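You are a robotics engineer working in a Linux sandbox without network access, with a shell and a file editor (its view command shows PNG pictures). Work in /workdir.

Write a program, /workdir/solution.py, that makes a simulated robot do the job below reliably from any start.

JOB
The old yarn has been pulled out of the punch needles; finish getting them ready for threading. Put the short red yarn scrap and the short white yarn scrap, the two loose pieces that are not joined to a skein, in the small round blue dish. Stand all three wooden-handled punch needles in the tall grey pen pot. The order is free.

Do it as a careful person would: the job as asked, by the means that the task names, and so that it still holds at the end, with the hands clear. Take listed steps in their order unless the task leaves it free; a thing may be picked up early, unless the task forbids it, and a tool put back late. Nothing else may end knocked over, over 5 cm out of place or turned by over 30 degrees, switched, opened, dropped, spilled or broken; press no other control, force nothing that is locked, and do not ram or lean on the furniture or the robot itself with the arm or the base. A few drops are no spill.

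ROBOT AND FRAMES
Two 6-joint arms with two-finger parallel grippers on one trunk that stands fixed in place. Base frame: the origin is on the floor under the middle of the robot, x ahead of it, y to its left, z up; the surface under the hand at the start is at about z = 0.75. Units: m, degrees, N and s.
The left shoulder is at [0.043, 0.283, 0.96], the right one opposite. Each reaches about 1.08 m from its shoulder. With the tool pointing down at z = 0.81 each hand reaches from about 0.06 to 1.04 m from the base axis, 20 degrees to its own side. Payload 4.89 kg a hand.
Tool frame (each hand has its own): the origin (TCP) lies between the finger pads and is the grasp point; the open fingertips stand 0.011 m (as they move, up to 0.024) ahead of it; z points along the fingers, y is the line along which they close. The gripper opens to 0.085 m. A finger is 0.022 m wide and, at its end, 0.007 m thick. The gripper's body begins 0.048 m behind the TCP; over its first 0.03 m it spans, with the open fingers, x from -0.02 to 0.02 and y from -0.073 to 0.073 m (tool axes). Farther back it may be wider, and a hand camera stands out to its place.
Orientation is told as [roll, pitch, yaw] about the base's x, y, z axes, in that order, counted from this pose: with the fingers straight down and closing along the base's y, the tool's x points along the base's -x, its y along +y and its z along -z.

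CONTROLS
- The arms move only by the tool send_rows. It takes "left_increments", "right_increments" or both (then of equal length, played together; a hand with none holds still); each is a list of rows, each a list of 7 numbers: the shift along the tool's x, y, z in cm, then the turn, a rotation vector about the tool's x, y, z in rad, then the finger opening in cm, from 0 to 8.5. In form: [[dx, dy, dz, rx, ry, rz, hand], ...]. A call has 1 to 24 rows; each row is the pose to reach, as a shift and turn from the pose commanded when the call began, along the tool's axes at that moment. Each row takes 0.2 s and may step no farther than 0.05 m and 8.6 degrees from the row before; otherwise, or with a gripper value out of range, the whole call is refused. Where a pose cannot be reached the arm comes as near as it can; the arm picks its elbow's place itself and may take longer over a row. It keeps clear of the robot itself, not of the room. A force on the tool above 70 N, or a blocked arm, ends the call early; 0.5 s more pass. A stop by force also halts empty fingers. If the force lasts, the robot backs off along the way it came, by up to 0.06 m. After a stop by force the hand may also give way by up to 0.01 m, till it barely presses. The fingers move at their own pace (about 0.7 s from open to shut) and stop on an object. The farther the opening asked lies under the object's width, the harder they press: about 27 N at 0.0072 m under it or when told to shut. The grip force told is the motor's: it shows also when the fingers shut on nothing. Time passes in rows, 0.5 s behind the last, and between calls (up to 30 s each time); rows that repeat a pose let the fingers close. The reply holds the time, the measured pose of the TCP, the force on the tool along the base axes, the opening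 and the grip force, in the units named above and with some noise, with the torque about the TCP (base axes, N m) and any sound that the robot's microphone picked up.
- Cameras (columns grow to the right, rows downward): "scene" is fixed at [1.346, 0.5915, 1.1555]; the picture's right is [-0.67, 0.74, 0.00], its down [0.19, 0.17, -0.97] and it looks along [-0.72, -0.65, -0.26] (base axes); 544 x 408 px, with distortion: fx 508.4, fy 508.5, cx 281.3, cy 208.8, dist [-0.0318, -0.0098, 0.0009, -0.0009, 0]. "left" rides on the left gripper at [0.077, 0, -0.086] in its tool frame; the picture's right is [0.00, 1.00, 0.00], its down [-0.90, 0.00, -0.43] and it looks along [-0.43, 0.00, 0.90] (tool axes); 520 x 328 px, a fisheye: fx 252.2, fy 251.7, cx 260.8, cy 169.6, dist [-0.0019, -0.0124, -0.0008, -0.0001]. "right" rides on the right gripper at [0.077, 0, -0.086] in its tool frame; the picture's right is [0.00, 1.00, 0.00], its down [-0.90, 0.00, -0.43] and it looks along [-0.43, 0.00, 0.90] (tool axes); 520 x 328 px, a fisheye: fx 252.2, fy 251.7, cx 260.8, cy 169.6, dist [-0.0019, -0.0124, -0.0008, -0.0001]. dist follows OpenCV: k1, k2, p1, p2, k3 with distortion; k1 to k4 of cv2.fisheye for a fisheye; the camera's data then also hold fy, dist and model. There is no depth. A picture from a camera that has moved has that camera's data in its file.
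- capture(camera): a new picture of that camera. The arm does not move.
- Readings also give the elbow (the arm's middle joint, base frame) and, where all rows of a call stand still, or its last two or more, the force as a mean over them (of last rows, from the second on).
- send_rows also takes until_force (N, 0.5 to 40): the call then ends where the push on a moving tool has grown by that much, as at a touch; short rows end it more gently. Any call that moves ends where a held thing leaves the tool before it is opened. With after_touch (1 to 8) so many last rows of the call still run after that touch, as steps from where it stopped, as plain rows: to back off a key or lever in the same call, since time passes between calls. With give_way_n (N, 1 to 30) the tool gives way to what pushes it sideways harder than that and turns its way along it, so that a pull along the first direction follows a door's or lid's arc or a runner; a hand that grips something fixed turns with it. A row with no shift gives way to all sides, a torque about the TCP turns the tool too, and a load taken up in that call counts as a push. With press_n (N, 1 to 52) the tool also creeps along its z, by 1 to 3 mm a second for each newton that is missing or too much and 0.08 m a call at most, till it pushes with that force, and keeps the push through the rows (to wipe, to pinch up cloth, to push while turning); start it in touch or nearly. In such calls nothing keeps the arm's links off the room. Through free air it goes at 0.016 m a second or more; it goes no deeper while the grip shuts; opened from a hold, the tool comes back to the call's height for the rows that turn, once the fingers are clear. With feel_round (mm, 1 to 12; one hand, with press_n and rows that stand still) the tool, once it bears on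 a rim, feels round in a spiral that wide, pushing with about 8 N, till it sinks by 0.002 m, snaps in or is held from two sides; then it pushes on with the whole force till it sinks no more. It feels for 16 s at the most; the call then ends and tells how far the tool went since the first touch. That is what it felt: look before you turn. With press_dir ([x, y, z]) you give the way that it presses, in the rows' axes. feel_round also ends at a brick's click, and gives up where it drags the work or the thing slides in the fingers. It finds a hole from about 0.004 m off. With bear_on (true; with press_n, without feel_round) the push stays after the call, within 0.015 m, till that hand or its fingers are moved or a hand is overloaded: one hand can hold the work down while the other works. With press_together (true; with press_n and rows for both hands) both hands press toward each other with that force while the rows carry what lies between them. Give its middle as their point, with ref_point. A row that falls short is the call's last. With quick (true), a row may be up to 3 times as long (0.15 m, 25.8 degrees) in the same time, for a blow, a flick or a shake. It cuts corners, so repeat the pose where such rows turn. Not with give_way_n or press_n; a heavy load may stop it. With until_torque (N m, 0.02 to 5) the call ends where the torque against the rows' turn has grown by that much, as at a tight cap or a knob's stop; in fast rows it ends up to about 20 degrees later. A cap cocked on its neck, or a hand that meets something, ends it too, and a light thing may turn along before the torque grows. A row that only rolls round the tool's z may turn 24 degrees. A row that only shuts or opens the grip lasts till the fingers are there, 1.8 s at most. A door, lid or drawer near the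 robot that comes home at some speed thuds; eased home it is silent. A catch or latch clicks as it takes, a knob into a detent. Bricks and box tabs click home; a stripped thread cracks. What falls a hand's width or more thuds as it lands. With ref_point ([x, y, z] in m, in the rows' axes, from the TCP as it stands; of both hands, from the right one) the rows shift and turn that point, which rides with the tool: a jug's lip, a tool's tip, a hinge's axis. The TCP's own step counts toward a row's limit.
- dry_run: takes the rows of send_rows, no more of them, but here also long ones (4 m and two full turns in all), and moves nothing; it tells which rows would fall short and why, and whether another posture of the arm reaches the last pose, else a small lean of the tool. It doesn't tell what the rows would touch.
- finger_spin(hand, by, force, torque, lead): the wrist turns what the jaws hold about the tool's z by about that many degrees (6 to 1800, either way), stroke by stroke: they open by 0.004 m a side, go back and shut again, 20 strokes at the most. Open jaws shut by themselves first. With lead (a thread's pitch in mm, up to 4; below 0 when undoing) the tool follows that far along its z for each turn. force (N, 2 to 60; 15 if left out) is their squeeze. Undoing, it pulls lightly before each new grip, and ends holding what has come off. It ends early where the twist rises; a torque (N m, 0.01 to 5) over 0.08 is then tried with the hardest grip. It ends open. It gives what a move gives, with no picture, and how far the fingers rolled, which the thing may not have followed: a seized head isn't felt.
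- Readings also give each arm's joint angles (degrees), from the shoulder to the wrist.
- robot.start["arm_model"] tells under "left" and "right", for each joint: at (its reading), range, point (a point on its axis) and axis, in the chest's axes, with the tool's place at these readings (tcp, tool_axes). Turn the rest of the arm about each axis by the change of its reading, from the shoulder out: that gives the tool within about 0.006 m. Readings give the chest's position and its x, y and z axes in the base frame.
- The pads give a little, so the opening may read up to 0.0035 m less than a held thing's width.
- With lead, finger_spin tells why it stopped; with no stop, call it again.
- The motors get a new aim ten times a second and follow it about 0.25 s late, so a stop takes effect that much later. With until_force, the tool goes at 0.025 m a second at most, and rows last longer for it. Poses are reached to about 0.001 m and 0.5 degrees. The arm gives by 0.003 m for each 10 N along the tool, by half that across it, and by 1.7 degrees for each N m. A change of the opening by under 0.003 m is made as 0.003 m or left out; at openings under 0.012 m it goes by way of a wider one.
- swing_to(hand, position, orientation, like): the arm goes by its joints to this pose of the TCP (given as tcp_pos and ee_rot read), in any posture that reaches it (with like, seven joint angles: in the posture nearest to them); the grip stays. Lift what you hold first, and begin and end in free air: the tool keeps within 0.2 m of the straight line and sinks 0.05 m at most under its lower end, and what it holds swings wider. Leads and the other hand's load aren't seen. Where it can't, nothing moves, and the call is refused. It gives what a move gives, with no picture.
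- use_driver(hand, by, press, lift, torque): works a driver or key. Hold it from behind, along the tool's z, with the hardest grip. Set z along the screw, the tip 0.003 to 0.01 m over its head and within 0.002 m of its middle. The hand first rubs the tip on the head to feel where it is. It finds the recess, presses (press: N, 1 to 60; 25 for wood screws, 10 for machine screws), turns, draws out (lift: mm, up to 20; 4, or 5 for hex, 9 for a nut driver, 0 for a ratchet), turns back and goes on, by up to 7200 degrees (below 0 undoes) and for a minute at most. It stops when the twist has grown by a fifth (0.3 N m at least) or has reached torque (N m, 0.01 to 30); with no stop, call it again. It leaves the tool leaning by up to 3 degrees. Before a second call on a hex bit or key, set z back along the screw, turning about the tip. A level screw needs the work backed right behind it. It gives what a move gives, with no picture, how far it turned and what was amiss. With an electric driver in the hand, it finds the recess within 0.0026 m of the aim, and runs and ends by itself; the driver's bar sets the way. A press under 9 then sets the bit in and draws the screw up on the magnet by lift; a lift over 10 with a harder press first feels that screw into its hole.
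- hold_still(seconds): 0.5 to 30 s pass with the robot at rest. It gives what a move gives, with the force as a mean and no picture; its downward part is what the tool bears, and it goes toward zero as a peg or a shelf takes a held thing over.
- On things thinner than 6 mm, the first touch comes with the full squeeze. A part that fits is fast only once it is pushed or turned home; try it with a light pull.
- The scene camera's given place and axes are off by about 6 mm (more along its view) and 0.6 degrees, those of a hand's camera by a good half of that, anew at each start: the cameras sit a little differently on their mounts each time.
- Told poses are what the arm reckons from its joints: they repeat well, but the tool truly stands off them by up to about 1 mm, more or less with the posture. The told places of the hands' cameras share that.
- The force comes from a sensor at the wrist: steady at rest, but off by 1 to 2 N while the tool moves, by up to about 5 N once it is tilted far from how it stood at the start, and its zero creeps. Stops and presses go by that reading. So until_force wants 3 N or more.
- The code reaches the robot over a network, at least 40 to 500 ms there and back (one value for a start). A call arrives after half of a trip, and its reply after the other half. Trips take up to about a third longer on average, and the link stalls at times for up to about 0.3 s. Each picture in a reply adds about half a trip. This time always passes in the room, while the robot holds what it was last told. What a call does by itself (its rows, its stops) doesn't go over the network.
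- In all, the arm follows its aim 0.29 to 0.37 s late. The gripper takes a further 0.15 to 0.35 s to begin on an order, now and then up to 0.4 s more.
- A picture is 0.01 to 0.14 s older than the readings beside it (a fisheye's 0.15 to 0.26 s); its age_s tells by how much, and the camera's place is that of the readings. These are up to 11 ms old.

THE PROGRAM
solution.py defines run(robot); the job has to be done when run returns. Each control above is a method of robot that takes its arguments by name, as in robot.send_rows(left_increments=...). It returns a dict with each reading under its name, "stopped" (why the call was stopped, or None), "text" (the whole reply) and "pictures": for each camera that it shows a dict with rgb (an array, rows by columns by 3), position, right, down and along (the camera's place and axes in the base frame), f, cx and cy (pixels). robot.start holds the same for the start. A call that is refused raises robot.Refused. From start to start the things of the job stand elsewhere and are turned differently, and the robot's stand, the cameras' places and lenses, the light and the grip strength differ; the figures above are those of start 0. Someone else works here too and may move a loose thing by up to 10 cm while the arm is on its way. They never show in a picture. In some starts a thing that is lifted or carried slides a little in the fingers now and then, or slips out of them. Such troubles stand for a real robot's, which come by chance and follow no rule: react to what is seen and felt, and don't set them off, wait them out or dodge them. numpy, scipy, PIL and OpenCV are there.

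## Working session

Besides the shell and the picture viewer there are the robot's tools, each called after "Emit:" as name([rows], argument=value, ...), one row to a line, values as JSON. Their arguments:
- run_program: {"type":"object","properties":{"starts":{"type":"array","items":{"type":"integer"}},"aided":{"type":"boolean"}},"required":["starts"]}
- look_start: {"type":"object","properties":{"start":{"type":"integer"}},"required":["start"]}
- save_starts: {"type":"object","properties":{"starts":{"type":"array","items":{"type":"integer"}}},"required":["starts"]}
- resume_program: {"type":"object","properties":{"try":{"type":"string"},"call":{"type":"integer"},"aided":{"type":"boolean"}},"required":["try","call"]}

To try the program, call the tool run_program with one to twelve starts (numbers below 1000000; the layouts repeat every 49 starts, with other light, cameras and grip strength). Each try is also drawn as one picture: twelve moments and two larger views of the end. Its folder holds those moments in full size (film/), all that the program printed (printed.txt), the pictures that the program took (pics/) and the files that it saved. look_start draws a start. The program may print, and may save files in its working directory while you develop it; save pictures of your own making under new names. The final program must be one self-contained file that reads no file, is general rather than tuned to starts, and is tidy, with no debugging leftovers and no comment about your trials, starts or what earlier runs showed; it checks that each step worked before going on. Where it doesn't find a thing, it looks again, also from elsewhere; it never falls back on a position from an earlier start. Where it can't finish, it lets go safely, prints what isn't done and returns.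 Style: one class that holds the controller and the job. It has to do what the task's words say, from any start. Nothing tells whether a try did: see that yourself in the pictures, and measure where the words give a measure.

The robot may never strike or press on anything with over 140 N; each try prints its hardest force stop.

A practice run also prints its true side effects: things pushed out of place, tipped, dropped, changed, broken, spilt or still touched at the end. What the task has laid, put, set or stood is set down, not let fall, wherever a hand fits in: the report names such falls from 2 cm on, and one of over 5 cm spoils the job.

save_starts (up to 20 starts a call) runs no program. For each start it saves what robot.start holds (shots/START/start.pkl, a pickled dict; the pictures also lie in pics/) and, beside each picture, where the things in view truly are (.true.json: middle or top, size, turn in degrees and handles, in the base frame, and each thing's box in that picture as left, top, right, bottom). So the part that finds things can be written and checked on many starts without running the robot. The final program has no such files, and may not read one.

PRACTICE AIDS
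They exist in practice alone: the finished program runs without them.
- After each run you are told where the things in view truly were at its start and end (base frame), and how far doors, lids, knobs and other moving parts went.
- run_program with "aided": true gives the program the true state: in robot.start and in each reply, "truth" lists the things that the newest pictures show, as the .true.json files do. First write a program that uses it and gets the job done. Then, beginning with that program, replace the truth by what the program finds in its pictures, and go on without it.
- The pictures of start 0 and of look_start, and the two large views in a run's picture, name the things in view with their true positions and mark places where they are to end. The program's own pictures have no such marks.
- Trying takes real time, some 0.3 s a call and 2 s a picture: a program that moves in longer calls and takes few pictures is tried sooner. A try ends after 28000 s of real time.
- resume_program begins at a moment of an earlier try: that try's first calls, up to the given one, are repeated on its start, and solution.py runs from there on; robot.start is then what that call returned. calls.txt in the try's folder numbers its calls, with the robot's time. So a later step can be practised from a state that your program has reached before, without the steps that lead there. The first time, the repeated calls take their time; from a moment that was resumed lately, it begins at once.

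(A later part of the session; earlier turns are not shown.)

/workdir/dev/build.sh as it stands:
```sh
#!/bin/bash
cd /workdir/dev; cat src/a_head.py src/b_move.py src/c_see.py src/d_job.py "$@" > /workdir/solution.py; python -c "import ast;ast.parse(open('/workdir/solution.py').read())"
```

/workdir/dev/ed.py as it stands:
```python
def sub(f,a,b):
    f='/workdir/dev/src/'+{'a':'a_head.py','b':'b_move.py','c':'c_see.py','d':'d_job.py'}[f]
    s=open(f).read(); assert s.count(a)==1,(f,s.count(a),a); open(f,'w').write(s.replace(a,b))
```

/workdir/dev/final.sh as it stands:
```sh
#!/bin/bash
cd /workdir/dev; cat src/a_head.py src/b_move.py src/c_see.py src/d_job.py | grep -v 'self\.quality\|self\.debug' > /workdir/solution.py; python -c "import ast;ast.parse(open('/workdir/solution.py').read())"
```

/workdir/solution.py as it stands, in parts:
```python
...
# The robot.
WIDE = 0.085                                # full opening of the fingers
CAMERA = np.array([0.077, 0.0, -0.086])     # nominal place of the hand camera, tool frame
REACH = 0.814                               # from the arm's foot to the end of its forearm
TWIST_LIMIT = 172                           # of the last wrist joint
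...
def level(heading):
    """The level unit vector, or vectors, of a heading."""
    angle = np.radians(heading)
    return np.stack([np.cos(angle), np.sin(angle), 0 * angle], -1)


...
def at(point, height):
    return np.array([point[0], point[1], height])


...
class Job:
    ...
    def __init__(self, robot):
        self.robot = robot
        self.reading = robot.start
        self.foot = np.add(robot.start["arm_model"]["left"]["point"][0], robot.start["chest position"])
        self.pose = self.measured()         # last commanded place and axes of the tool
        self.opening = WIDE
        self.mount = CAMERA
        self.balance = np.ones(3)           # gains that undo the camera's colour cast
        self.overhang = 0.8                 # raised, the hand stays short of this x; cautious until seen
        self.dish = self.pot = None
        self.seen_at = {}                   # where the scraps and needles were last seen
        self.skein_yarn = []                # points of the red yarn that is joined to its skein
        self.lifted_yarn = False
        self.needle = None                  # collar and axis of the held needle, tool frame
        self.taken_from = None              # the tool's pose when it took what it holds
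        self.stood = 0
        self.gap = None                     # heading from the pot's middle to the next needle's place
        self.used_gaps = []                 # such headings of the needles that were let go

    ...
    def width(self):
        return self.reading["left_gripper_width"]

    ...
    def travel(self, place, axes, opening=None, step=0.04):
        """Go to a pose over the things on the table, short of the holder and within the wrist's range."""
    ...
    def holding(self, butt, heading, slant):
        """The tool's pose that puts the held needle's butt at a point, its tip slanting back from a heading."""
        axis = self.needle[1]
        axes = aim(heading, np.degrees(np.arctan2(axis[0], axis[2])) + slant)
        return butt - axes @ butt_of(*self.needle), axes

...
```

```bash
cd /workdir/dev; sed -n 420,720p ../solution.py
```

```text
            return self.contrast(picture, "grey", inside, outside, 0.4).mean(1)

        place, quality = peak(lambda p: hoop(p) + foot(p) / 2, at(near, 0), (span, span, 0), (0.0025, 0.0025, 1))
        return at(place, TABLE) if quality > 0.45 else None

    def needle_match(self, picture, collars, axes, gap):
        """How well wooden handles with these collars and axes fit a picture, up to 1."""
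        along = np.arange(HANDLE[0, 0], HANDLE[-1, 0], gap * 1.5)
        radius = np.interp(along, *HANDLE.T)[:, None]
        middles = collars[:, None] + axes[:, None] * along[:, None]
        across = unit(np.cross(axes, collars - picture["position"]))[:, None]
        sides = [self.contrast(picture, "pale", middles + side * across * (radius - gap),
                               middles + side * across * (radius + gap), 0.16).mean(1) for side in (-1, 1)]
        return (sides[0] + sides[1] + np.minimum(*sides)) / 3

    def top_view(self, picture, layers, height, step):
        """Layers of a picture laid out on a level plane over the work area, and that plane's points."""
        points = lattice((0.72, 0.08, height), (0.48, 0.42, 0), (step, step, 1))
        points = points.reshape(2 * round(0.48 / step) + 1, -1, 3)
        return points, [self.sample(picture, layer, points) for layer in layers]

    def find_needles(self, picture):
        """The needles that lie on the table, each as its collar and the heading of its handle."""
        points, (pale, warm) = self.top_view(picture, ("pale", "warm"), NEEDLE_AXIS, 0.003)
        paler = cv2.morphologyEx(np.nan_to_num(pale, nan=1), cv2.MORPH_TOPHAT, disc(15))
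        bellies = points[cv2.erode(np.uint8((paler > 0.07) & (warm > 0.1)), disc(3)) > 0]
        guesses = []
        for heading in range(0, 360, 6) if len(bellies) else ():
            collars = bellies - level(heading) * 0.03
            scores = self.needle_match(picture, collars, np.tile(level(heading), (len(collars), 1)), 0.003)
            guesses += [(s, *c, heading) for s, c in zip(scores[scores > 0.3], collars[scores > 0.3])]

        def score(poses):
            return self.needle_match(picture, poses[:, :3], level(poses[:, 3]), 0.0015)

        fits, tried = [], []
        for _, *pose in sorted(guesses, reverse=True):
            if len(tried) < 12 and all(apart(pose, other) > 0.015 for other in tried):
                tried.append(pose)
                fits.append(peak(score, pose, (0.0045, 0.0045, 0, 6), (0.0015, 0.0015, 1, 2)))
        needles, taken = [], np.zeros((0, 3))
        for pose, quality in sorted(fits, key=lambda fit: -fit[1]):
            spine = np.linspace(pose[:3], pose[:3] + level(pose[3]) * BUTT, 12)
            wooden = (self.sample(picture, "warm", spine) > 0.12) & (self.sample(picture, "pale", spine) > 0.65)
            if quality > 0.45 and wooden.mean() > 0.7 and gap_to(spine, taken).min() > 0.012:
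                needles.append((pose[:3], pose[3]))
                taken = np.vstack([taken, spine])
        return needles

    def find_yarn(self, picture, colour):
        """The thin strands of a colour on the table, longest first.

        Each comes as its length, its points, and whether it is loose: seen whole, on bare table
        and away from any skein.
        """
        step = 0.00125
        points, layers = self.top_view(picture, ("red", "pale", "cool", "warm"), TABLE + 0.003, step)
        unseen = np.pad(np.isnan(layers[0])[1:-1, 1:-1], 1, constant_values=True)
        red, pale, cool, warm = (np.where(unseen, np.nanmedian(layer), layer) for layer in layers)
        cooler = cool - cv2.morphologyEx(median(cool, 9), cv2.MORPH_OPEN, np.ones((41, 41)))
        whitish = (cooler > 0.12) & (warm < 0.26)
        bulk = opened((whitish | (warm < 0.15)) & ~unseen, 13)
        shade = red / median(red, 21)
        if colour == "red":
            tint = pale / median(pale, 21)
            yarn = (shade * tint < 0.85) & (tint < 0.95)
            sure = tint < np.minimum(0.92, shade ** 0.35)
        else:
            yarn = whitish & (shade > 0.75)
            sure = (shade > 0.88) & (median(warm, 21) - warm > 0.25 * cooler)
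        yarn &= ~grown(bulk, 7) & ~unseen
        needles = [c + level(h) * d for c, h in self.find_needles(picture) for d in np.arange(-0.035, BUTT, 0.005)]
        yarn[yarn] = gap_to(points[yarn], needles) > 0.017
        if colour == "red":
            yarn[yarn] = gap_to(points[yarn], self.skein_yarn) > 0.009
        if self.pot is not None:
            yarn[yarn] = apart(raised(picture, points[yarn], POT_RIM), self.pot) > POT_RADIUS + 0.008
        bound = grown(unseen | opened(bulk & (pale < 0.45), 13), 15)
        bare = cv2.blur(np.float32((whitish | (warm < 0.2)) & ~grown(yarn, 5)), (21, 21)) < 0.1
        labels, _ = ndimage.label(grown(yarn, 5))
        strands = []
        for number, box in enumerate(ndimage.find_objects(labels), 1):
            patch = labels[box] == number
            mine = patch & yarn[box]
            if sure[box][mine].sum() > max(15, 0.4 * mine.sum()):
                outlines, _ = cv2.findContours(np.uint8(patch), cv2.RETR_LIST, cv2.CHAIN_APPROX_NONE)
                length = step * sum(cv2.arcLength(line, True) for line in outlines) / 2
                loose = bare[box][mine].mean() > 0.5 and not bound[box][mine].any()
                strands.append((length, points[box][mine], loose))
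        return sorted(strands, key=lambda strand: -strand[0])

    def find_scrap(self, picture, colour, span=0.2):
        """The points of a short loose piece of yarn that lies well under the camera."""
        return next((points for length, points, loose in self.find_yarn(picture, colour)
                     if loose and 0.11 < length < 0.33 and apart(points.mean(0), picture["position"]) < span), None)

    def find_overhang(self, picture):
        """The heading at which yarn hangs out over the dish's rim, in a picture from above the dish."""
        for colour in [colour for colour in COLOURS if self.dish_holds(picture, colour)]:
            for length, points, _ in self.find_yarn(picture, colour):
                points = raised(picture, points, DISH_RIM)
                beyond = apart(points, self.dish) - DISH_RADIUS
                if length > 0.015 and beyond.min() < 0.007:
                    return bearing(points[beyond < 0.02].mean(0) - self.dish)
        return None

    def dish_holds(self, picture, colour):
        """Whether yarn lies in the dish: red shows by its colour, white as lines on the smooth floor."""
        floor = lattice(at(self.dish, TABLE + 0.008), (0.05, 0.05, 0), (0.001, 0.001, 1)).reshape(101, 101, 3)
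        inside = apart(floor, self.dish) < DISH_RADIUS - 0.008
        if colour == "red":
            return (self.sample(picture, "pale", floor)[inside] < 0.6).mean() > 0.02
        lines = cv2.morphologyEx(np.log(self.sample(picture, "red", floor)), cv2.MORPH_TOPHAT, disc(9))
        return np.percentile(lines[inside], 99.3) > 0.06

    def yarn_hangs(self, picture, colour):
        """Whether yarn of a colour runs out from between the fingertips."""
        place, axes = self.measured()
        patch = place + lattice((0.023, 0, 0.028), (0.007, 0.02, 0), (0.001, 0.0005, 1)).reshape(15, -1, 3) @ axes.T
        if colour == "red":
            yarn = self.sample(picture, "pale", patch) < 0.42
        else:
            yarn = (self.sample(picture, "cool", patch) > 0.56) & (self.sample(picture, "pale", patch) > 0.72)
        return (yarn.sum(1) >= 4).mean() > 0.5

    def find_held_needle(self, picture):
        """The held needle's collar and axis in the tool frame, by the rims of its collar and butt."""
        place, axes = self.measured()
        collar, axis = self.needle
        rims = [(0.015, angle, 0.002 * np.sign(level(angle)[1])) for angle in np.r_[-55:46:10, 135:236:10]]
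        rims += [(0.0125, angle, BUTT - 0.002) for angle in range(0, 181, 10)]
        radius, angle, along = np.array(rims).T[..., None]

        def slid(slides):
            pitch = np.arctan2(axis[0], axis[2]) + np.radians(slides[:, 2])
            turned = np.stack([np.sin(pitch), 0 * pitch, np.cos(pitch)], -1)
            return collar + (turned - axis) * GRIP + np.insert(slides[:, :2], 1, 0, axis=1), turned

        def score(slides):
            collars, turned = (part[:, None] for part in slid(slides))
            spokes = np.cos(np.radians(angle)) * (0, 1, 0) + np.sin(np.radians(angle)) * np.cross((0, 1, 0), turned)
            inner, outer = (place + (collars + turned * along + spokes * (radius + gap)) @ axes.T
                            for gap in (-0.0015, 0.0015))
            edges = abs(self.contrast(picture, "pale", inner, outer, 0.25))
            return edges.mean(1) - 0.008 * np.linalg.norm(slides * (1000, 1000, 0.3), axis=1)

        slide, quality = peak(score, (0, 0, -20), (0.012, 0.012, 36), (0.002, 0.002, 1))
        if quality < 0.25:
            return None
        plainly_slid = quality > score(np.zeros((1, 3)))[0] + 0.12
        return tuple(part[0] for part in slid(slide[None])) if plainly_slid else self.needle

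    def behind_rim(self, picture):
        """Whether the pot's grey rim is seen to cross in front of the held needle's handle."""
        place, axes = self.measured()
        spine = place + np.linspace(self.needle[0], butt_of(*self.needle), 44)[:-8] @ axes.T
        return (self.sample(picture, "warm", spine) < 0.13).sum() >= 2

    def read_pot(self, picture):
        """How many needles stand in the pot, and the heading from its middle to the roomier side."""
        pale, cool, warm = picture["pale"], picture["cool"], picture["warm"]
        table = (warm > 0.22) & (cool < 0.5)
        yellow = cv2.GaussianBlur(pale - 0.55 * cool, None, 1)
        wood = (yellow > np.nanmedian(yellow[table]) + 0.014) & (pale > np.median(pale[table]) + 0.1) & (warm > 0.08)
        picture = dict(picture, wood=np.float32(~opened(~opened(wood, 7), 9)))
        mouth = lattice((0, 0, 0), (POT_RADIUS, POT_RADIUS, 0), (0.002, 0.002, 1))
        mouth = mouth[apart(mouth, UP) < POT_RADIUS - 0.003]
        filled = self.sample(picture, "wood", at(self.pot, POT_RIM) + mouth).mean()
        at_least, at_most = np.searchsorted([0.08, 0.37, 0.53], filled), np.searchsorted([0.03, 0.25, 0.42], filled)
        headings = self.toward_pot() + np.r_[-105:-60:5, 65:110:5]
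        gaps = level(headings) * 0.02
        collars = self.sample(picture, "wood", at(self.pot, POT_RIM - 0.008) + gaps[:, None] + mouth / 2).mean(1)
        butts = sum(np.maximum(1 - apart(gaps, level(used) * 0.02) / 0.028, 0) for used in self.used_gaps)
        return int(np.clip(self.stood, at_least, at_most)), headings[np.argmin(collars + 0.8 * butts)]

    def find_room(self, picture):
        """The middle of the widest bare patch of table."""
        points, (warm, cool) = self.top_view(picture, ("warm", "cool"), TABLE, 0.003)
        bare = np.pad((warm > 0.2) & (cool < 0.55), 1)
        room = ndimage.distance_transform_edt(bare)[1:-1, 1:-1] * 0.003
        room = np.minimum(room, gap_to(points, self.skein_yarn))
        return points[np.unravel_index(room.argmax(), room.shape)]

    # ------------------------------------------------------------------ looking around

    def search(self, name, find, near):
        """Look over the table, nearest places first, until find(picture, place) sees its thing."""
        for lookout in sorted(LOOKOUTS, key=lambda place: apart(place, near)):
            found = find(self.view(lookout, 0.33), lookout)
            if found is not None:
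                return found
        raise LookupError(f"{name} is not to be seen")

    def inspect(self, name, find, foot, height):
        """Where a vessel stands now, and a close picture into it."""
        for _ in range(4):
            if foot is not None:
                picture = self.view(at(foot, height), 0.22)
                found = find(picture, foot, 0.13)
                if found is not None and apart(found, foot) < 0.02:
                    return found, picture
            if foot is None or found is None:
                near = self.pose[0] if foot is None else foot
                found = self.search(name, lambda seen, place: find(seen, place, 0.2), near)
            foot = found
        raise LookupError(f"{name} cannot be made out")

    def inspect_dish(self):
        self.dish, picture = self.inspect("the dish", self.find_dish, self.dish, DISH_RIM - 0.02)
        return picture

    def inspect_pot(self):
        self.pot, picture = self.inspect("the pen pot", self.find_pot, self.pot, POT_RIM - 0.02)
        self.stood, self.gap = self.read_pot(picture)

    def calibrate(self):
        """Find the camera's colour cast, how it sits on its mount, and the table's far edge."""
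        above = self.view((0.52, 0.02, TABLE), 0.4)
        for place, heading in (((0.68, 0.05, 1.03), -8), ((0.72, 0.12, 1.0), 0), ((0.72, -0.02, 1.0), -5)):
            self.travel(np.array(place), aim(heading, 45, 180))
            ahead = self.look()
            self.balance, shift = self.find_balance(ahead), self.find_mount([above, ahead])
            if shift is not None:
                self.mount = self.mount + shift
                edge = self.find_edge(self.develop(ahead))
                if edge is not None:
                    self.overhang = edge - OVERHANG_DEPTH
                    return
        raise LookupError("the fingers and the table's edge cannot be made out")

    def survey(self):
        """Note roughly where the things of the job are, and which red yarn is joined to its skein."""
        self.calibrate()
        far, near = self.look(), self.view((0.52, 0.02, TABLE), 0.4)
        self.pot = self.find_pot(far, (0.9, 0.1), 0.25)
        dishes = [self.find_dish(picture, (0.65, 0.0), 0.25) for picture in (near, far)]
        self.dish = next((dish for dish in dishes if dish is not None), None)
        needles = self.find_needles(far)
        if needles:
            self.seen_at["needle"] = np.mean([collar + level(heading) * 0.03 for collar, heading in needles], 0)
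        scraps = {colour: self.find_scrap(near, colour, 0.3) for colour in COLOURS}
        self.seen_at.update({colour: scrap.mean(0) for colour, scrap in scraps.items() if scrap is not None})
        if scraps["red"] is not None:
            strands = [points for picture in (near, far) for length, points, _ in self.find_yarn(picture, "red")
                       if length > 0.07 and np.median(gap_to(points, scraps["red"])) > 0.02]
            self.skein_yarn = [point for points in strands for point in points]
        return True

    # ------------------------------------------------------------------ the yarn

    def stow_scrap(self, colour):
        """Have one go at a scrap; true once it is seen to lie wholly in the dish."""
        near = self.seen_at.get(colour, self.pose[0])
        scrap = self.find_scrap(self.view(at(near, TABLE), 0.3), colour)
        if scrap is None and self.lifted_yarn:
            picture = self.inspect_dish()
            if self.dish_holds(picture, colour):
                overhang = self.find_overhang(picture)
                if overhang is not None:
                    self.tuck_scrap(overhang)
                return overhang is None
        if scrap is None:
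            scrap = self.search(f"the {colour} scrap", lambda seen, _: self.find_scrap(seen, colour), near)
        self.seen_at[colour] = scrap.mean(0)
        if self.dish is None:
            self.inspect_dish()
        self.lift_scrap(colour, scrap)
        try:
            self.coil_scrap(colour)
        except (RuntimeError, LookupError):
            self.lay_scrap_back()
            raise
        return False

    def pinch_pose(self, scrap):
        """The tool's pose over a scrap's freer end, with the camera's side toward the rest of it."""
        one = scrap[apart(scrap, scrap.mean(0)).argmax()]
        ends = np.array([one, scrap[apart(scrap, one).argmax()]])
        freedom = np.minimum(apart(ends, self.dish) - DISH_RADIUS, 3 * gap_to(ends, self.skein_yarn))
        for end, veer in itertools.product(ends[np.argsort(-freedom)], VEERS):
            place = at(scrap[apart(scrap, end) < 0.025].mean(0), TABLE + 0.036)
            twist = self.twist(place, aim(bearing(scrap.mean(0) - place) + veer, 0, 180))
            axes = self.twisted(place, -UP, np.clip(twist, 4 - TWIST_LIMIT, TWIST_LIMIT - 4))
            if self.fits_on_table(place - UP * 0.012, axes, 0.035):
                return place, axes
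        raise RuntimeError("a scrap lies where the hand does not fit")

    def lift_scrap(self, colour, scrap):
        """Pinch a scrap against the table near one end and draw it up."""
        place, axes = self.taken_from = self.pinch_pose(scrap)
        ahead = axes[:, 0]
        self.travel(at(place + ahead * 0.02, 0.85), axes, WIDE)
        seen = [point for _, points, _ in self.find_yarn(self.look(), colour) for point in points]
        expected = scrap[apart(scrap, place) < 0.035]
        if np.percentile(gap_to(expected, seen), 80) > 0.006:
            raise RuntimeError(f"the {colour} scrap no longer lies where it was seen")
        self.move([(place, axes)], step=0.02, rest=2, opening=0.035)
        self.shift(UP * -0.018, step=0.002, touch=3.5)
        self.shift(UP * 0.0012)
        self.set_fingers(0)
        if self.width() > 0.003:
```

```bash
cd /workdir/dev; sed -n 720,1003p ../solution.py; awk 'length>120{print FILENAME": "FNR": "length}' ../solution.py
```

```text
        if self.width() > 0.003:
            self.set_fingers(0.035)
            raise RuntimeError("the fingers shut on something thicker than yarn")
        self.lifted_yarn = True
        self.move([(place + UP * 0.04, axes), (at(place + ahead * 0.05, 0.99), axes)], step=0.02, rest=2)
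        if not self.yarn_hangs(self.look(), colour):
            self.lay_scrap_back()
            raise RuntimeError(f"the {colour} scrap did not come up")

    def lay_scrap_back(self):
        """Open the fingers only at the table, in case yarn still hangs from them."""
        self.travel(*self.taken_from, step=0.02)
        self.let_yarn_go()

    def let_yarn_go(self):
        self.set_fingers(0.018)
        self.shift(UP * 0.07, step=0.015)

    def coil_scrap(self, colour):
        """Hang the held scrap over the dish and lower it in a spiral, so that it coils up inside."""
        twist = self.twist(*self.pose)
        for _ in range(4):
            heading = bearing(self.twisted(at(self.dish, 0.99), -UP, np.clip(twist, -165, 165))[:, 0])
            self.travel(at(self.dish - level(heading) * 0.04, 0.99), aim(heading, 0, 180), step=0.02)
            picture = self.look()
            if not self.yarn_hangs(picture, colour):
                raise RuntimeError(f"the {colour} scrap has left the fingers")
            aimed_at, self.dish = self.dish, self.find_dish(picture, self.dish, 0.13)
            if self.dish is None:
                self.dish = self.find_dish_while_carrying(aimed_at, twist)
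            if apart(self.dish, aimed_at) < 0.015:
                break
        else:
            raise RuntimeError("the dish cannot be made out")
        spiral = [(heading + np.sign(twist) * angle, radius, height) for angle, radius, height in SPIRAL]
        self.move([(at(self.dish - level(toward) * radius, height), aim(toward, 0, 180))
                   for toward, radius, height in spiral], step=0.012)
        self.let_yarn_go()

    def tuck_scrap(self, heading):
        """Pinch yarn that hangs out of the dish, just outside the rim, and lay that part inside."""
        outside, inside = (self.dish + level(heading) * radius for radius in (DISH_RADIUS + 0.015, -0.008))
        axes = min((aim(heading, 0, roll) for roll in (0, 180)), key=lambda axes: abs(self.twist(outside, axes)))
        self.travel(at(outside, 0.84), axes, 0.035)
        self.move([(at(outside, 0.805), axes)], step=0.005, touch=3.5)
        self.set_fingers(0)
        self.move([(at(outside, 0.83), axes), (at(inside, 0.83), axes), (at(inside, 0.788), axes)], step=0.008)
        self.let_yarn_go()

    def find_dish_while_carrying(self, near, twist):
        """Look for the dish from around a point, with the fingers still pointing down."""
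        for heading in range(0, 360, 60):
            place = at(near + level(heading) * 0.09, 1.02)
            axes = self.twisted(place, -UP, twist)
            place[0] -= self.intrusion(*self.balls(place, axes, 0), 0.02)
            self.travel(place, axes, step=0.02)
            dish = self.find_dish(self.look(), near, 0.16)
            if dish is not None:
                return dish
        raise LookupError("the dish is not to be seen")

    # ------------------------------------------------------------------ the needles

    def stand_needle(self):
        """Have one go at a needle; true once all are seen to stand in the pot."""
        before = self.pot
        self.inspect_pot()
        confirmed = bool(self.needle) and apart(before, self.pot) < 0.006
        if not self.needle:
            needle = self.next_needle()
            if needle is None:
                return True
            self.take_needle(*needle)
        if self.needle:
            self.insert_needle(confirmed)
        return False

    def next_needle(self):
        """A lying needle as seen from right above it; none if all stand in the pot."""
        near = self.seen_at.get("needle", self.pose[0])
        for _ in range(4):
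            needle = self.choose_needle(self.view(at(near, TABLE), 0.26))
            if needle is None and self.stood == NEEDLES:
                return None
            collar, heading = needle or self.search("a needle", lambda seen, _: self.choose_needle(seen), near)
            looked_at, near = near, collar + level(heading) * 0.03
            self.seen_at["needle"] = near
            if apart(near, looked_at) < 0.05:
                break
        return collar, heading

    def choose_needle(self, picture):
        """Of the needles lying in view the one nearest the pot, and rather one whose shaft can be reached."""
        needles = [needle for needle in self.find_needles(picture) if apart(needle[0], self.pot) > POT_RADIUS]
        return min(needles, key=lambda n: apart(n[0], self.pot) + (self.shaft_pose(*n) is None), default=None)

    def shaft_pose(self, collar, heading):
        """The tool's pose that holds a lying needle's shaft, leaning toward its handle, if there is one."""
        axis = unit(level(heading) - UP * 0.022)
        for tilt in (0, 6, -6, 12, -12, 18, -18):
            axes = turn(axis, tilt) @ aim(heading, 35, 180)
            place = collar - axis * GRIP - axes[:, 2] * 0.0155 + UP * abs(tilt) * 0.00025
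            if self.fits_on_table(place, axes, 0.024):
                return place, axes
        return None

    def take_needle(self, collar, heading):
        """Pick a needle up by its shaft; one that lies awkwardly is laid straight instead."""
        pose = self.shaft_pose(collar, heading)
        if pose:
            self.travel(pose[0] + UP * 0.045 - level(heading) * 0.005, pose[1], 0.024)
            collar, heading = self.confirm_needle(collar, heading)
            pose = self.shaft_pose(collar, heading)
        if pose:
            place, axes = pose
            self.move([(place - level(heading) * 0.004 + UP * 0.008, axes), pose], step=0.005, touch=5)
        if not pose or np.linalg.norm(self.pose[0] - pose[0]) > 0.005:
            self.straighten_needle(collar, heading)
            return
        self.set_fingers(0)
        if not 0.0015 < self.width() < 0.007:
            self.set_fingers(0.024)
            raise RuntimeError("the fingers missed the needle's shaft")
        place, axes = self.taken_from = self.pose
        self.needle = axes.T @ (collar - place), axes.T @ unit(level(heading) - UP * 0.022)
        self.shift(UP * 0.03, step=0.01)

    def confirm_needle(self, collar, heading):
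        """A last close look at the needle under the hand."""
        for seen, toward in self.find_needles(self.look()):
            if apart(seen, collar) < 0.01 and level(toward) @ level(heading) > 0.98:
                return seen, toward
        raise RuntimeError("the needle no longer lies where it was seen")

    def straighten_needle(self, collar, heading):
        """Carry a needle by its handle to a bare place and lay it there with its tip toward the arm."""
        room = at(self.find_room(self.view((0.5, 0.05, TABLE), 0.33)), NEEDLE_AXIS)
        swing = turn(UP, self.arm_heading(room) + 25 - heading)
        belly = collar + level(heading) * 0.03
        for lean, veer, side in itertools.product(range(0, 41, 5), VEERS, (1, -1)):
            pointing = aim(self.arm_heading(belly) + veer, lean)[:, 2]
            closing = unit(np.cross(pointing, level(heading) * side))
            axes = np.column_stack([np.cross(closing, pointing), closing, pointing])
            offset = pointing * (0.014 * abs(closing[2]) + 0.003 * abs(axes[2, 0]) + 0.0125)
            if (self.fits_on_table(belly - offset, axes, 0.03)
                    and self.fits_on_table(room - swing @ offset, swing @ axes, 0.03)):
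                break
        else:
            raise RuntimeError("a needle lies where the hand does not fit")
        self.travel(belly - offset - pointing * 0.06, axes, 0.06)
        self.confirm_needle(collar, heading)
        self.set_fingers(0.029)
        self.move([(belly - offset, axes)], step=0.005, touch=5)
        self.set_fingers(0.008)
        if self.width() < 0.011:
            self.set_fingers(0.029)
            raise RuntimeError("the fingers missed the needle's handle")
        self.seen_at["needle"] = room
        place = room + swing @ (self.pose[0] - belly)
        self.shift(UP * 0.03, step=0.01)
        self.travel(place + UP * 0.02, swing @ axes, step=0.02)
        self.shift(UP * -0.022, step=0.003, touch=3.5)
        self.set_fingers(0.035)

    def toward_pot(self):
        """The heading along which the hand comes up to the pot."""
        return bearing(self.pot - self.foot) + 12

    def holding(self, butt, heading, slant):
        """The tool's pose that puts the held needle's butt at a point, its tip slanting back from a heading."""
        axis = self.needle[1]
        axes = aim(heading, np.degrees(np.arctan2(axis[0], axis[2])) + slant)
        return butt - axes @ butt_of(*self.needle), axes

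    def way_into_pot(self, heading):
        """Poses that bring the held needle over the pot and down to its floor, if the arm can take them.

        A needle cannot stand free. The first is set against the far wall, to lean across the pot;
        the others then stand upright in the gaps beside it.
        """
        ahead = level(heading)
        entry, seat = self.pot, self.pot + ahead * 0.02
        if self.stood:
            entry = self.pot + level(self.gap) * 0.0195
            seat = entry + ahead * np.interp(level(self.gap) @ ahead, (-1, 0.2), (0.012, 0))
        way = [(entry - ahead * 0.09, 0.895, 24), (entry - ahead * 0.02, 0.885, 26), (entry, 0.862, 24)]
        way += [(entry + (seat - entry) * part, height, slant) for part, height, slant in DESCENT]
        choices = [[self.holding(at(butt, height), heading, slant + more) for more in range(9 if self.stood else 16)]
                   for butt, height, slant in way]
        way = [next((pose for pose in poses if self.fits(*pose, 0.016)), None) for poses in choices]
        return None if None in way else way

    def check_hold(self, picture, tolerance, heading):
        """The way into the pot for the needle as it is seen to sit in the fingers."""
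        held = self.find_held_needle(picture)
        if held and np.linalg.norm(butt_of(*held) - butt_of(*self.needle)) > tolerance:
            self.needle = held
        way = self.way_into_pot(heading)
        if held is None or way is None:
            self.lay_needle_back()
            raise RuntimeError("the needle cannot be stood in the pot as it is held")
        return way

    def insert_needle(self, confirmed):
        """Turn the held needle upright, lower it until it touches the pot's floor, and let go.

        The pot has to be made out on the way, unless a second close look has just confirmed its place.
        """
        heading = self.toward_pot()
        self.travel(*self.holding(at(self.pot - level(heading) * 0.15 + level(heading - 90) * 0.07, 0.895), heading, -18))
        picture = self.look()
        way = self.check_hold(picture, 0.02, heading)
        pot = self.find_pot(picture, self.pot, 0.13)
        if not (confirmed if pot is None else apart(pot, self.pot) < 0.01):
            raise RuntimeError("the pen pot no longer stands where it was seen")
        self.move(way[:2], step=0.02, rest=2)
        way = self.check_hold(self.look(), 0.005, heading)
        if self.move(way[1:-1], step=0.005, swing=3, touch=3.5):
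            self.move(way[-1:], step=0.002, touch=3.5)
        place, axes = self.pose
        deep = (place + axes @ butt_of(*self.needle))[2] < TABLE + 0.035
        if not (deep and (confirmed or self.behind_rim(self.look()))):
            self.move([pose for pose in way[::-1] if pose[0][2] > place[2]], step=0.01)
            if not deep:
                self.lay_needle_back()
            raise RuntimeError("the needle did not get into the pot")
        self.set_fingers(0.016)
        self.used_gaps.append(self.gap if self.stood else heading)
        self.needle, self.stood = None, self.stood + 1
        back = place - axes[:, 2] * 0.03
        self.move([(back, axes), (back - level(heading) * 0.05, axes)], step=0.012)

    def lay_needle_back(self):
        """Put the held needle down where it was taken; if it droops, the table turns it level again."""
        if self.width() < 0.0015:
            raise RuntimeError("the needle has left the fingers")
        place, axes = self.taken_from
        axis = axes @ self.needle[1]
        ahead, length = unit(at(axes[:, 2], 0)), GRIP + BUTT
        droop = np.arctan2(-axis[2], axis @ ahead)
        arc = [(place + length * (ahead * (1 - np.cos(angle)) + UP * np.sin(angle)), axes)
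               for angle in np.linspace(max(droop, 0), 0, 6)]
        self.travel(arc[0][0] + UP * 0.03, axes)
        self.move(arc, step=0.005, touch=12)
        self.set_fingers(0.024)
        self.needle = None

    # ------------------------------------------------------------------ the job

    def repeat(self, step, times, *arguments):
        """Run a step until it tells that its work is done, beginning afresh after each mishap."""
        for _ in range(times):
            try:
                if step(*arguments):
                    return True
            except (RuntimeError, self.robot.Refused) as mishap:
                print(f"Trying again: {mishap}")
                if self.width() < 0.0015:
                    self.needle = None
            except LookupError as missing:
                print(f"Giving up: {missing}")
                break
        return False

    def withdraw(self):
        """Put down whatever is still held and take the hand clear."""
        if self.needle:
            self.lay_needle_back()
        self.travel(np.array([0.5, 0.2, 1.1]), aim(10, 0, 180), WIDE)
        return True

    def run(self):
        self.park_right_hand()
        ready = self.repeat(self.survey, 2)
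        undone = [f"the {colour} scrap is not in the dish" for colour in COLOURS
                  if not (ready and self.repeat(self.stow_scrap, 10, colour))]
        if not (ready and self.repeat(self.stand_needle, 18)):
            undone.append("not all needles are seen to stand in the pen pot")
        self.repeat(self.withdraw, 3)
        print("Not done: " + "; ".join(undone) if undone else "Done: scraps in the dish, needles in the pen pot.")


def run(robot):
    Job(robot).run()
../solution.py: 929: 122
```

```bash
cd /workdir/dev; cat > /tmp/e.py <<'EOF'
import sys; sys.path.insert(0,'/workdir/dev')
from ed import *
sub('d','''        self.travel(*self.holding(at(self.pot - level(heading) * 0.15 + level(heading - 90) * 0.07, 0.895), heading, -18))
''','''        beside = self.pot - level(heading) * 0.15 + level(heading - 90) * 0.07
        self.travel(*self.holding(at(beside, 0.895), heading, -18))
''')
sub('a','''WIDE = 0.085                                # full opening of the fingers
''','''WIDE = 0.085                                # full opening of the fingers
EMPTY = 0.0015                              # shut fingers that read less hold no needle
''')
sub('d','if not 0.0015 < self.width() < 0.007:','if not EMPTY < self.width() < 0.007:')
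sub('d','''        if self.width() < 0.0015:
            raise''','''        if self.width() < EMPTY:
            raise''')
sub('d','''                if self.width() < 0.0015:''','''                if self.width() < EMPTY:''')
EOF
python /tmp/e.py; grep -n "lifted_yarn = False" src/*.py; sed -i 's/^        self.lifted_yarn = False$/        self.lifted_yarn = False            # only after that can a scrap be in the dish/' src/*.py; grep -n "lifted_yarn = False" src/*.py; cat x3.py x4.py; ./build.sh wrap.py x3.py x4.py; grep -n "0.0015" ../solution.py | head -20
```

```text
src/b_move.py:16:        self.lifted_yarn = False
src/b_move.py:16:        self.lifted_yarn = False            # only after that can a scrap be in the dish

class Fault(Dev):
    """drops: the held thing leaves the fingers part of the way through a move"""
    KINDS=('white','red','needle')
    def __init__(s,robot):
        super().__init__(robot); s.rng=np.random.default_rng(int(abs(robot.start['left_tcp_pos'][0])*1e4)); s.done=set(); s.count=None
        s.which=s.rng.integers(0,3)
    def arm(s,k,n):
        if k not in s.done and k in s.KINDS: s.done.add(k); s.count=n; s.kind=k
    def lift_scrap(s,colour,scrap):
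        super().lift_scrap(colour,scrap); s.arm(colour,s.rng.integers(0,2))
    def take_needle(s,collar,heading):
        super().take_needle(collar,heading)
        if s.stood==s.which and s.needle: s.arm('needle',int(s.rng.random()<.25))
    def move(s,way=(),**k):
        if s.count==0 and way:
            s.count=None; way=list(way); n=s.rng.integers(1,len(way)+1)
            if s.kind!='needle': n=min(n,3) if k.get('step')==.012 else max(n,len(way)-1-n%4)
            super().move(way[:n],**k); super().move(opening=.02,rest=3); super().move(opening=0,rest=3)
            print('t',s.reading['t'],'DROP',s.kind,n,len(way),s.pose[0]); raise RuntimeError('left the tool')
        if s.count: s.count-=1
        return super().move(way,**k)
    def straighten_needle(s,c,h):
        print('t',s.reading['t'],'straighten',c,h); super().straighten_needle(c,h)
Dev=Fault

class Yarn(Fault):
    def stand_needle(s): return True
    def lift_scrap(s,colour,scrap):
        Job.lift_scrap(s,colour,scrap); s.arm(colour,int(s.rng.random()<.0))
    def tuck_scrap(s,h): print('t',s.reading['t'],'tuck',h); super().tuck_scrap(h)
Dev=Yarn
20:EMPTY = 0.0015                              # shut fingers that read less hold no needle
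405:            return self.contrast(picture, "cool", places + ring(DISH_RADIUS - 0.0015, DISH_RIM),
458:            return self.needle_match(picture, poses[:, :3], level(poses[:, 3]), 0.0015)
464:                fits.append(peak(score, pose, (0.0045, 0.0045, 0, 6), (0.0015, 0.0015, 1, 2)))
570:                            for gap in (-0.0015, 0.0015))
```

Emit:
run_program(starts=[408,414,445,452], aided=true)

```text
start 408: the program ran to its end; ended at 249 s after 100 calls; force stops 0; side effects: none; picture: runs/024_start408/film.png
truly, at the start (base frame, m): white yarn scrap middle [0.442, -0.051, 0.753]; dish for yarn ends middle [0.679, -0.001, 0.773], turned -32.0 degrees; red yarn scrap middle [0.452, 0.066, 0.753]; punch needle middle [0.851, -0.067, 0.764], turned 171.0 degrees; pen pot middle [0.819, 0.122, 0.799], turned -61.0 degrees; punch needle middle [0.849, -0.036, 0.764], turned 168.0 degrees; punch needle middle [0.842, -0.001, 0.764], turned 170.0 degrees; red yarn middle [0.645, 0.161, 0.753]; yarn skein middle [0.614, 0.35, 0.79], turned 90.0 degrees; yarn skein middle [0.739, 0.38, 0.79], turned 90.0 degrees
truly, at the end (base frame, m): white yarn scrap middle [0.692, 0.0, 0.78]; dish for yarn ends middle [0.679, -0.001, 0.773], turned -31.0 degrees; red yarn scrap middle [0.675, 0.004, 0.762]; punch needle middle [0.851, -0.067, 0.764], turned 171.0 degrees; pen pot middle [0.819, 0.122, 0.799], turned -61.0 degrees; punch needle middle [0.849, -0.036, 0.764], turned 168.0 degrees; punch needle middle [0.842, -0.001, 0.764], turned 170.0 degrees; yarn skein middle [0.614, 0.35, 0.79], turned 90.0 degrees; red yarn middle [0.645, 0.161, 0.753]; yarn skein middle [0.739, 0.38, 0.79], turned 90.0 degrees
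truly, parts that move: phone holder's jaw slides from 0 (shut) to 20 (open) mm: -0 at the start, -0 to -0 on the way, -0 at the end
t 53.6 DROP white 10 10 [ 0.6397 -0.0065  0.99  ]
Trying again: left the tool
t 73.1 tuck -153.5055514185257
t 142.2 DROP red 7 10 [0.5896 0.0198 0.99  ]
Trying again: left the tool
Trying again: the red scrap did not come up
Done: scraps in the dish, needles in the pen pot.

start 414: the program ran to its end; ended at 183 s after 79 calls; force stops 0; side effects: none; picture: runs/024_start414/film.png
truly, at the start (base frame, m): white yarn scrap middle [0.442, -0.001, 0.753]; dish for yarn ends middle [0.609, 0.051, 0.773], turned -57.0 degrees; red yarn scrap middle [0.452, 0.116, 0.753]; punch needle middle [0.851, -0.017, 0.764], turned 171.0 degrees; pen pot middle [0.947, 0.162, 0.799], turned -69.0 degrees; punch needle middle [0.849, 0.014, 0.764], turned 168.0 degrees; punch needle middle [0.842, 0.049, 0.764], turned 170.0 degrees; embroidery frame middle [0.845, -0.33, 0.787], turned 90.0 degrees; yarn skein middle [0.614, 0.4, 0.79], turned 90.0 degrees; red yarn middle [0.645, 0.211, 0.753]
truly, at the end (base frame, m): white yarn scrap middle [0.604, 0.052, 0.76]; dish for yarn ends middle [0.609, 0.051, 0.773], turned -57.0 degrees; red yarn scrap middle [0.612, 0.037, 0.771]; punch needle middle [0.851, -0.017, 0.764], turned 171.0 degrees; pen pot middle [0.947, 0.162, 0.799], turned -69.0 degrees; punch needle middle [0.849, 0.014, 0.764], turned 168.0 degrees; punch needle middle [0.842, 0.049, 0.764], turned 170.0 degrees; red yarn middle [0.645, 0.211, 0.753]; yarn skein middle [0.614, 0.4, 0.79], turned 90.0 degrees
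truly, parts that move: phone holder's jaw slides from 0 (shut) to 20 (open) mm: -0 at the start, -0 to -0 on the way, -0 at the end
t 49.5 DROP white 8 8 [0.5692 0.0475 0.99  ]
Trying again: left the tool
t 130.4 DROP red 6 7 [0.5697 0.0557 0.99  ]
Trying again: left the tool
t 146.0 tuck 146.78900307512743
Done: scraps in the dish, needles in the pen pot.

start 445: the program ran to its end; ended at 276 s after 108 calls; force stops 0; side effects: none; picture: runs/024_start445/film.png
truly, at the start (base frame, m): white yarn scrap middle [0.442, -0.051, 0.753]; dish for yarn ends middle [0.656, 0.017, 0.773], turned 67.0 degrees; red yarn scrap middle [0.452, 0.066, 0.753]; punch needle middle [0.851, -0.067, 0.764], turned 171.0 degrees; pen pot middle [0.887, 0.099, 0.799], turned -30.0 degrees; punch needle middle [0.849, -0.036, 0.764], turned 168.0 degrees; punch needle middle [0.842, -0.001, 0.764], turned 170.0 degrees; yarn skein middle [0.614, 0.35, 0.79], turned 90.0 degrees; embroidery frame middle [0.845, -0.379, 0.787], turned 90.0 degrees; red yarn middle [0.645, 0.161, 0.753]; yarn skein middle [0.739, 0.38, 0.79], turned 90.0 degrees
truly, at the end (base frame, m): white yarn scrap middle [0.652, 0.004, 0.763]; dish for yarn ends middle [0.656, 0.017, 0.773], turned 67.0 degrees; red yarn scrap middle [0.66, 0.019, 0.769]; punch needle middle [0.851, -0.067, 0.764], turned 171.0 degrees; pen pot middle [0.887, 0.099, 0.799], turned -30.0 degrees; punch needle middle [0.849, -0.036, 0.764], turned 168.0 degrees; punch needle middle [0.842, -0.001, 0.764], turned 170.0 degrees; yarn skein middle [0.614, 0.35, 0.79], turned 90.0 degrees; red yarn middle [0.645, 0.161, 0.753]; yarn skein middle [0.739, 0.38, 0.79], turned 90.0 degrees
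truly, parts that move: phone holder's jaw slides from 0 (shut) to 20 (open) mm: -0 at the start, -0 to -0 on the way, -0 at the end
t 50.1 DROP white 6 9 [ 0.5601 -0.0035  0.99  ]
Trying again: left the tool
t 148.6 DROP red 8 9 [0.616  0.0234 0.99  ]
Trying again: left the tool
t 167.1 tuck -174.17837747549197
MOVED red yarn scrap [0.627, 0.021, 0.775] [0.665, 0.005, 0.775] None None t 199.9 21 stow_scrap
t 204.1 tuck -96.48581042330113
MOVED red yarn scrap [0.665, 0.005, 0.775] [0.649, 0.015, 0.774] None None t 228.7 23 stow_scrap
t 232.7 tuck -151.74204424774805
Done: scraps in the dish, needles in the pen pot.

start 452: the program ran to its end; ended at 239 s after 100 calls; force stops 0; side effects: none; picture: runs/024_start452/film.png
truly, at the start (base frame, m): white yarn scrap middle [0.492, -0.051, 0.753]; dish for yarn ends middle [0.713, -0.047, 0.773], turned 46.0 degrees; red yarn scrap middle [0.502, 0.066, 0.753]; punch needle middle [0.901, -0.067, 0.764], turned 171.0 degrees; pen pot middle [1.034, 0.083, 0.799], turned 135.0 degrees; punch needle middle [0.899, -0.036, 0.764], turned 168.0 degrees; punch needle middle [0.892, -0.001, 0.764], turned 170.0 degrees; yarn skein middle [0.664, 0.35, 0.79], turned 90.0 degrees; red yarn middle [0.695, 0.161, 0.753]
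truly, at the end (base frame, m): white yarn scrap middle [0.711, -0.045, 0.768]; dish for yarn ends middle [0.713, -0.047, 0.773], turned 46.0 degrees; red yarn scrap middle [0.712, -0.042, 0.766]; punch needle middle [0.901, -0.067, 0.764], turned 171.0 degrees; pen pot middle [1.034, 0.083, 0.799], turned 135.0 degrees; punch needle middle [0.899, -0.036, 0.764], turned 168.0 degrees; punch needle middle [0.892, -0.001, 0.764], turned 170.0 degrees; yarn skein middle [0.664, 0.35, 0.79], turned 90.0 degrees; red yarn middle [0.695, 0.161, 0.753]
truly, parts that move: phone holder's jaw slides from 0 (shut) to 20 (open) mm: -0 at the start, -0 to -0 on the way, -0 at the end
t 44.9 DROP white 8 9 [ 0.6724 -0.0457  0.99  ]
Trying again: left the tool
t 61.6 tuck 168.85502151223042
t 93.4 tuck -3.1049893902279697
t 151.4 DROP red 9 10 [ 0.6741 -0.0397  0.99  ]
Trying again: left the tool
t 168.5 tuck 178.5848043369643
t 201.7 tuck 171.291628313633
MOVED white yarn scrap [0.716, -0.046, 0.768] [0.711, -0.045, 0.768] None None t 230.5 20 stow_scrap
Done: scraps in the dish, needles in the pen pot.
```

```bash
cd /workdir/dev; ./final.sh; awk 'length>120{print FNR": "length}' ../solution.py; grep -n "truth\|open(\|pickle\|imwrite\|quality\b.*self\|debug" ../solution.py; python -m pyflakes ../solution.py 2>&1 | head; md5sum ../solution.py; wc -l ../solution.py
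```

```text
python3.13: No module named pyflakes
4f782ea988d55e675b44c95de22861d2  ../solution.py
1005 ../solution.py
```

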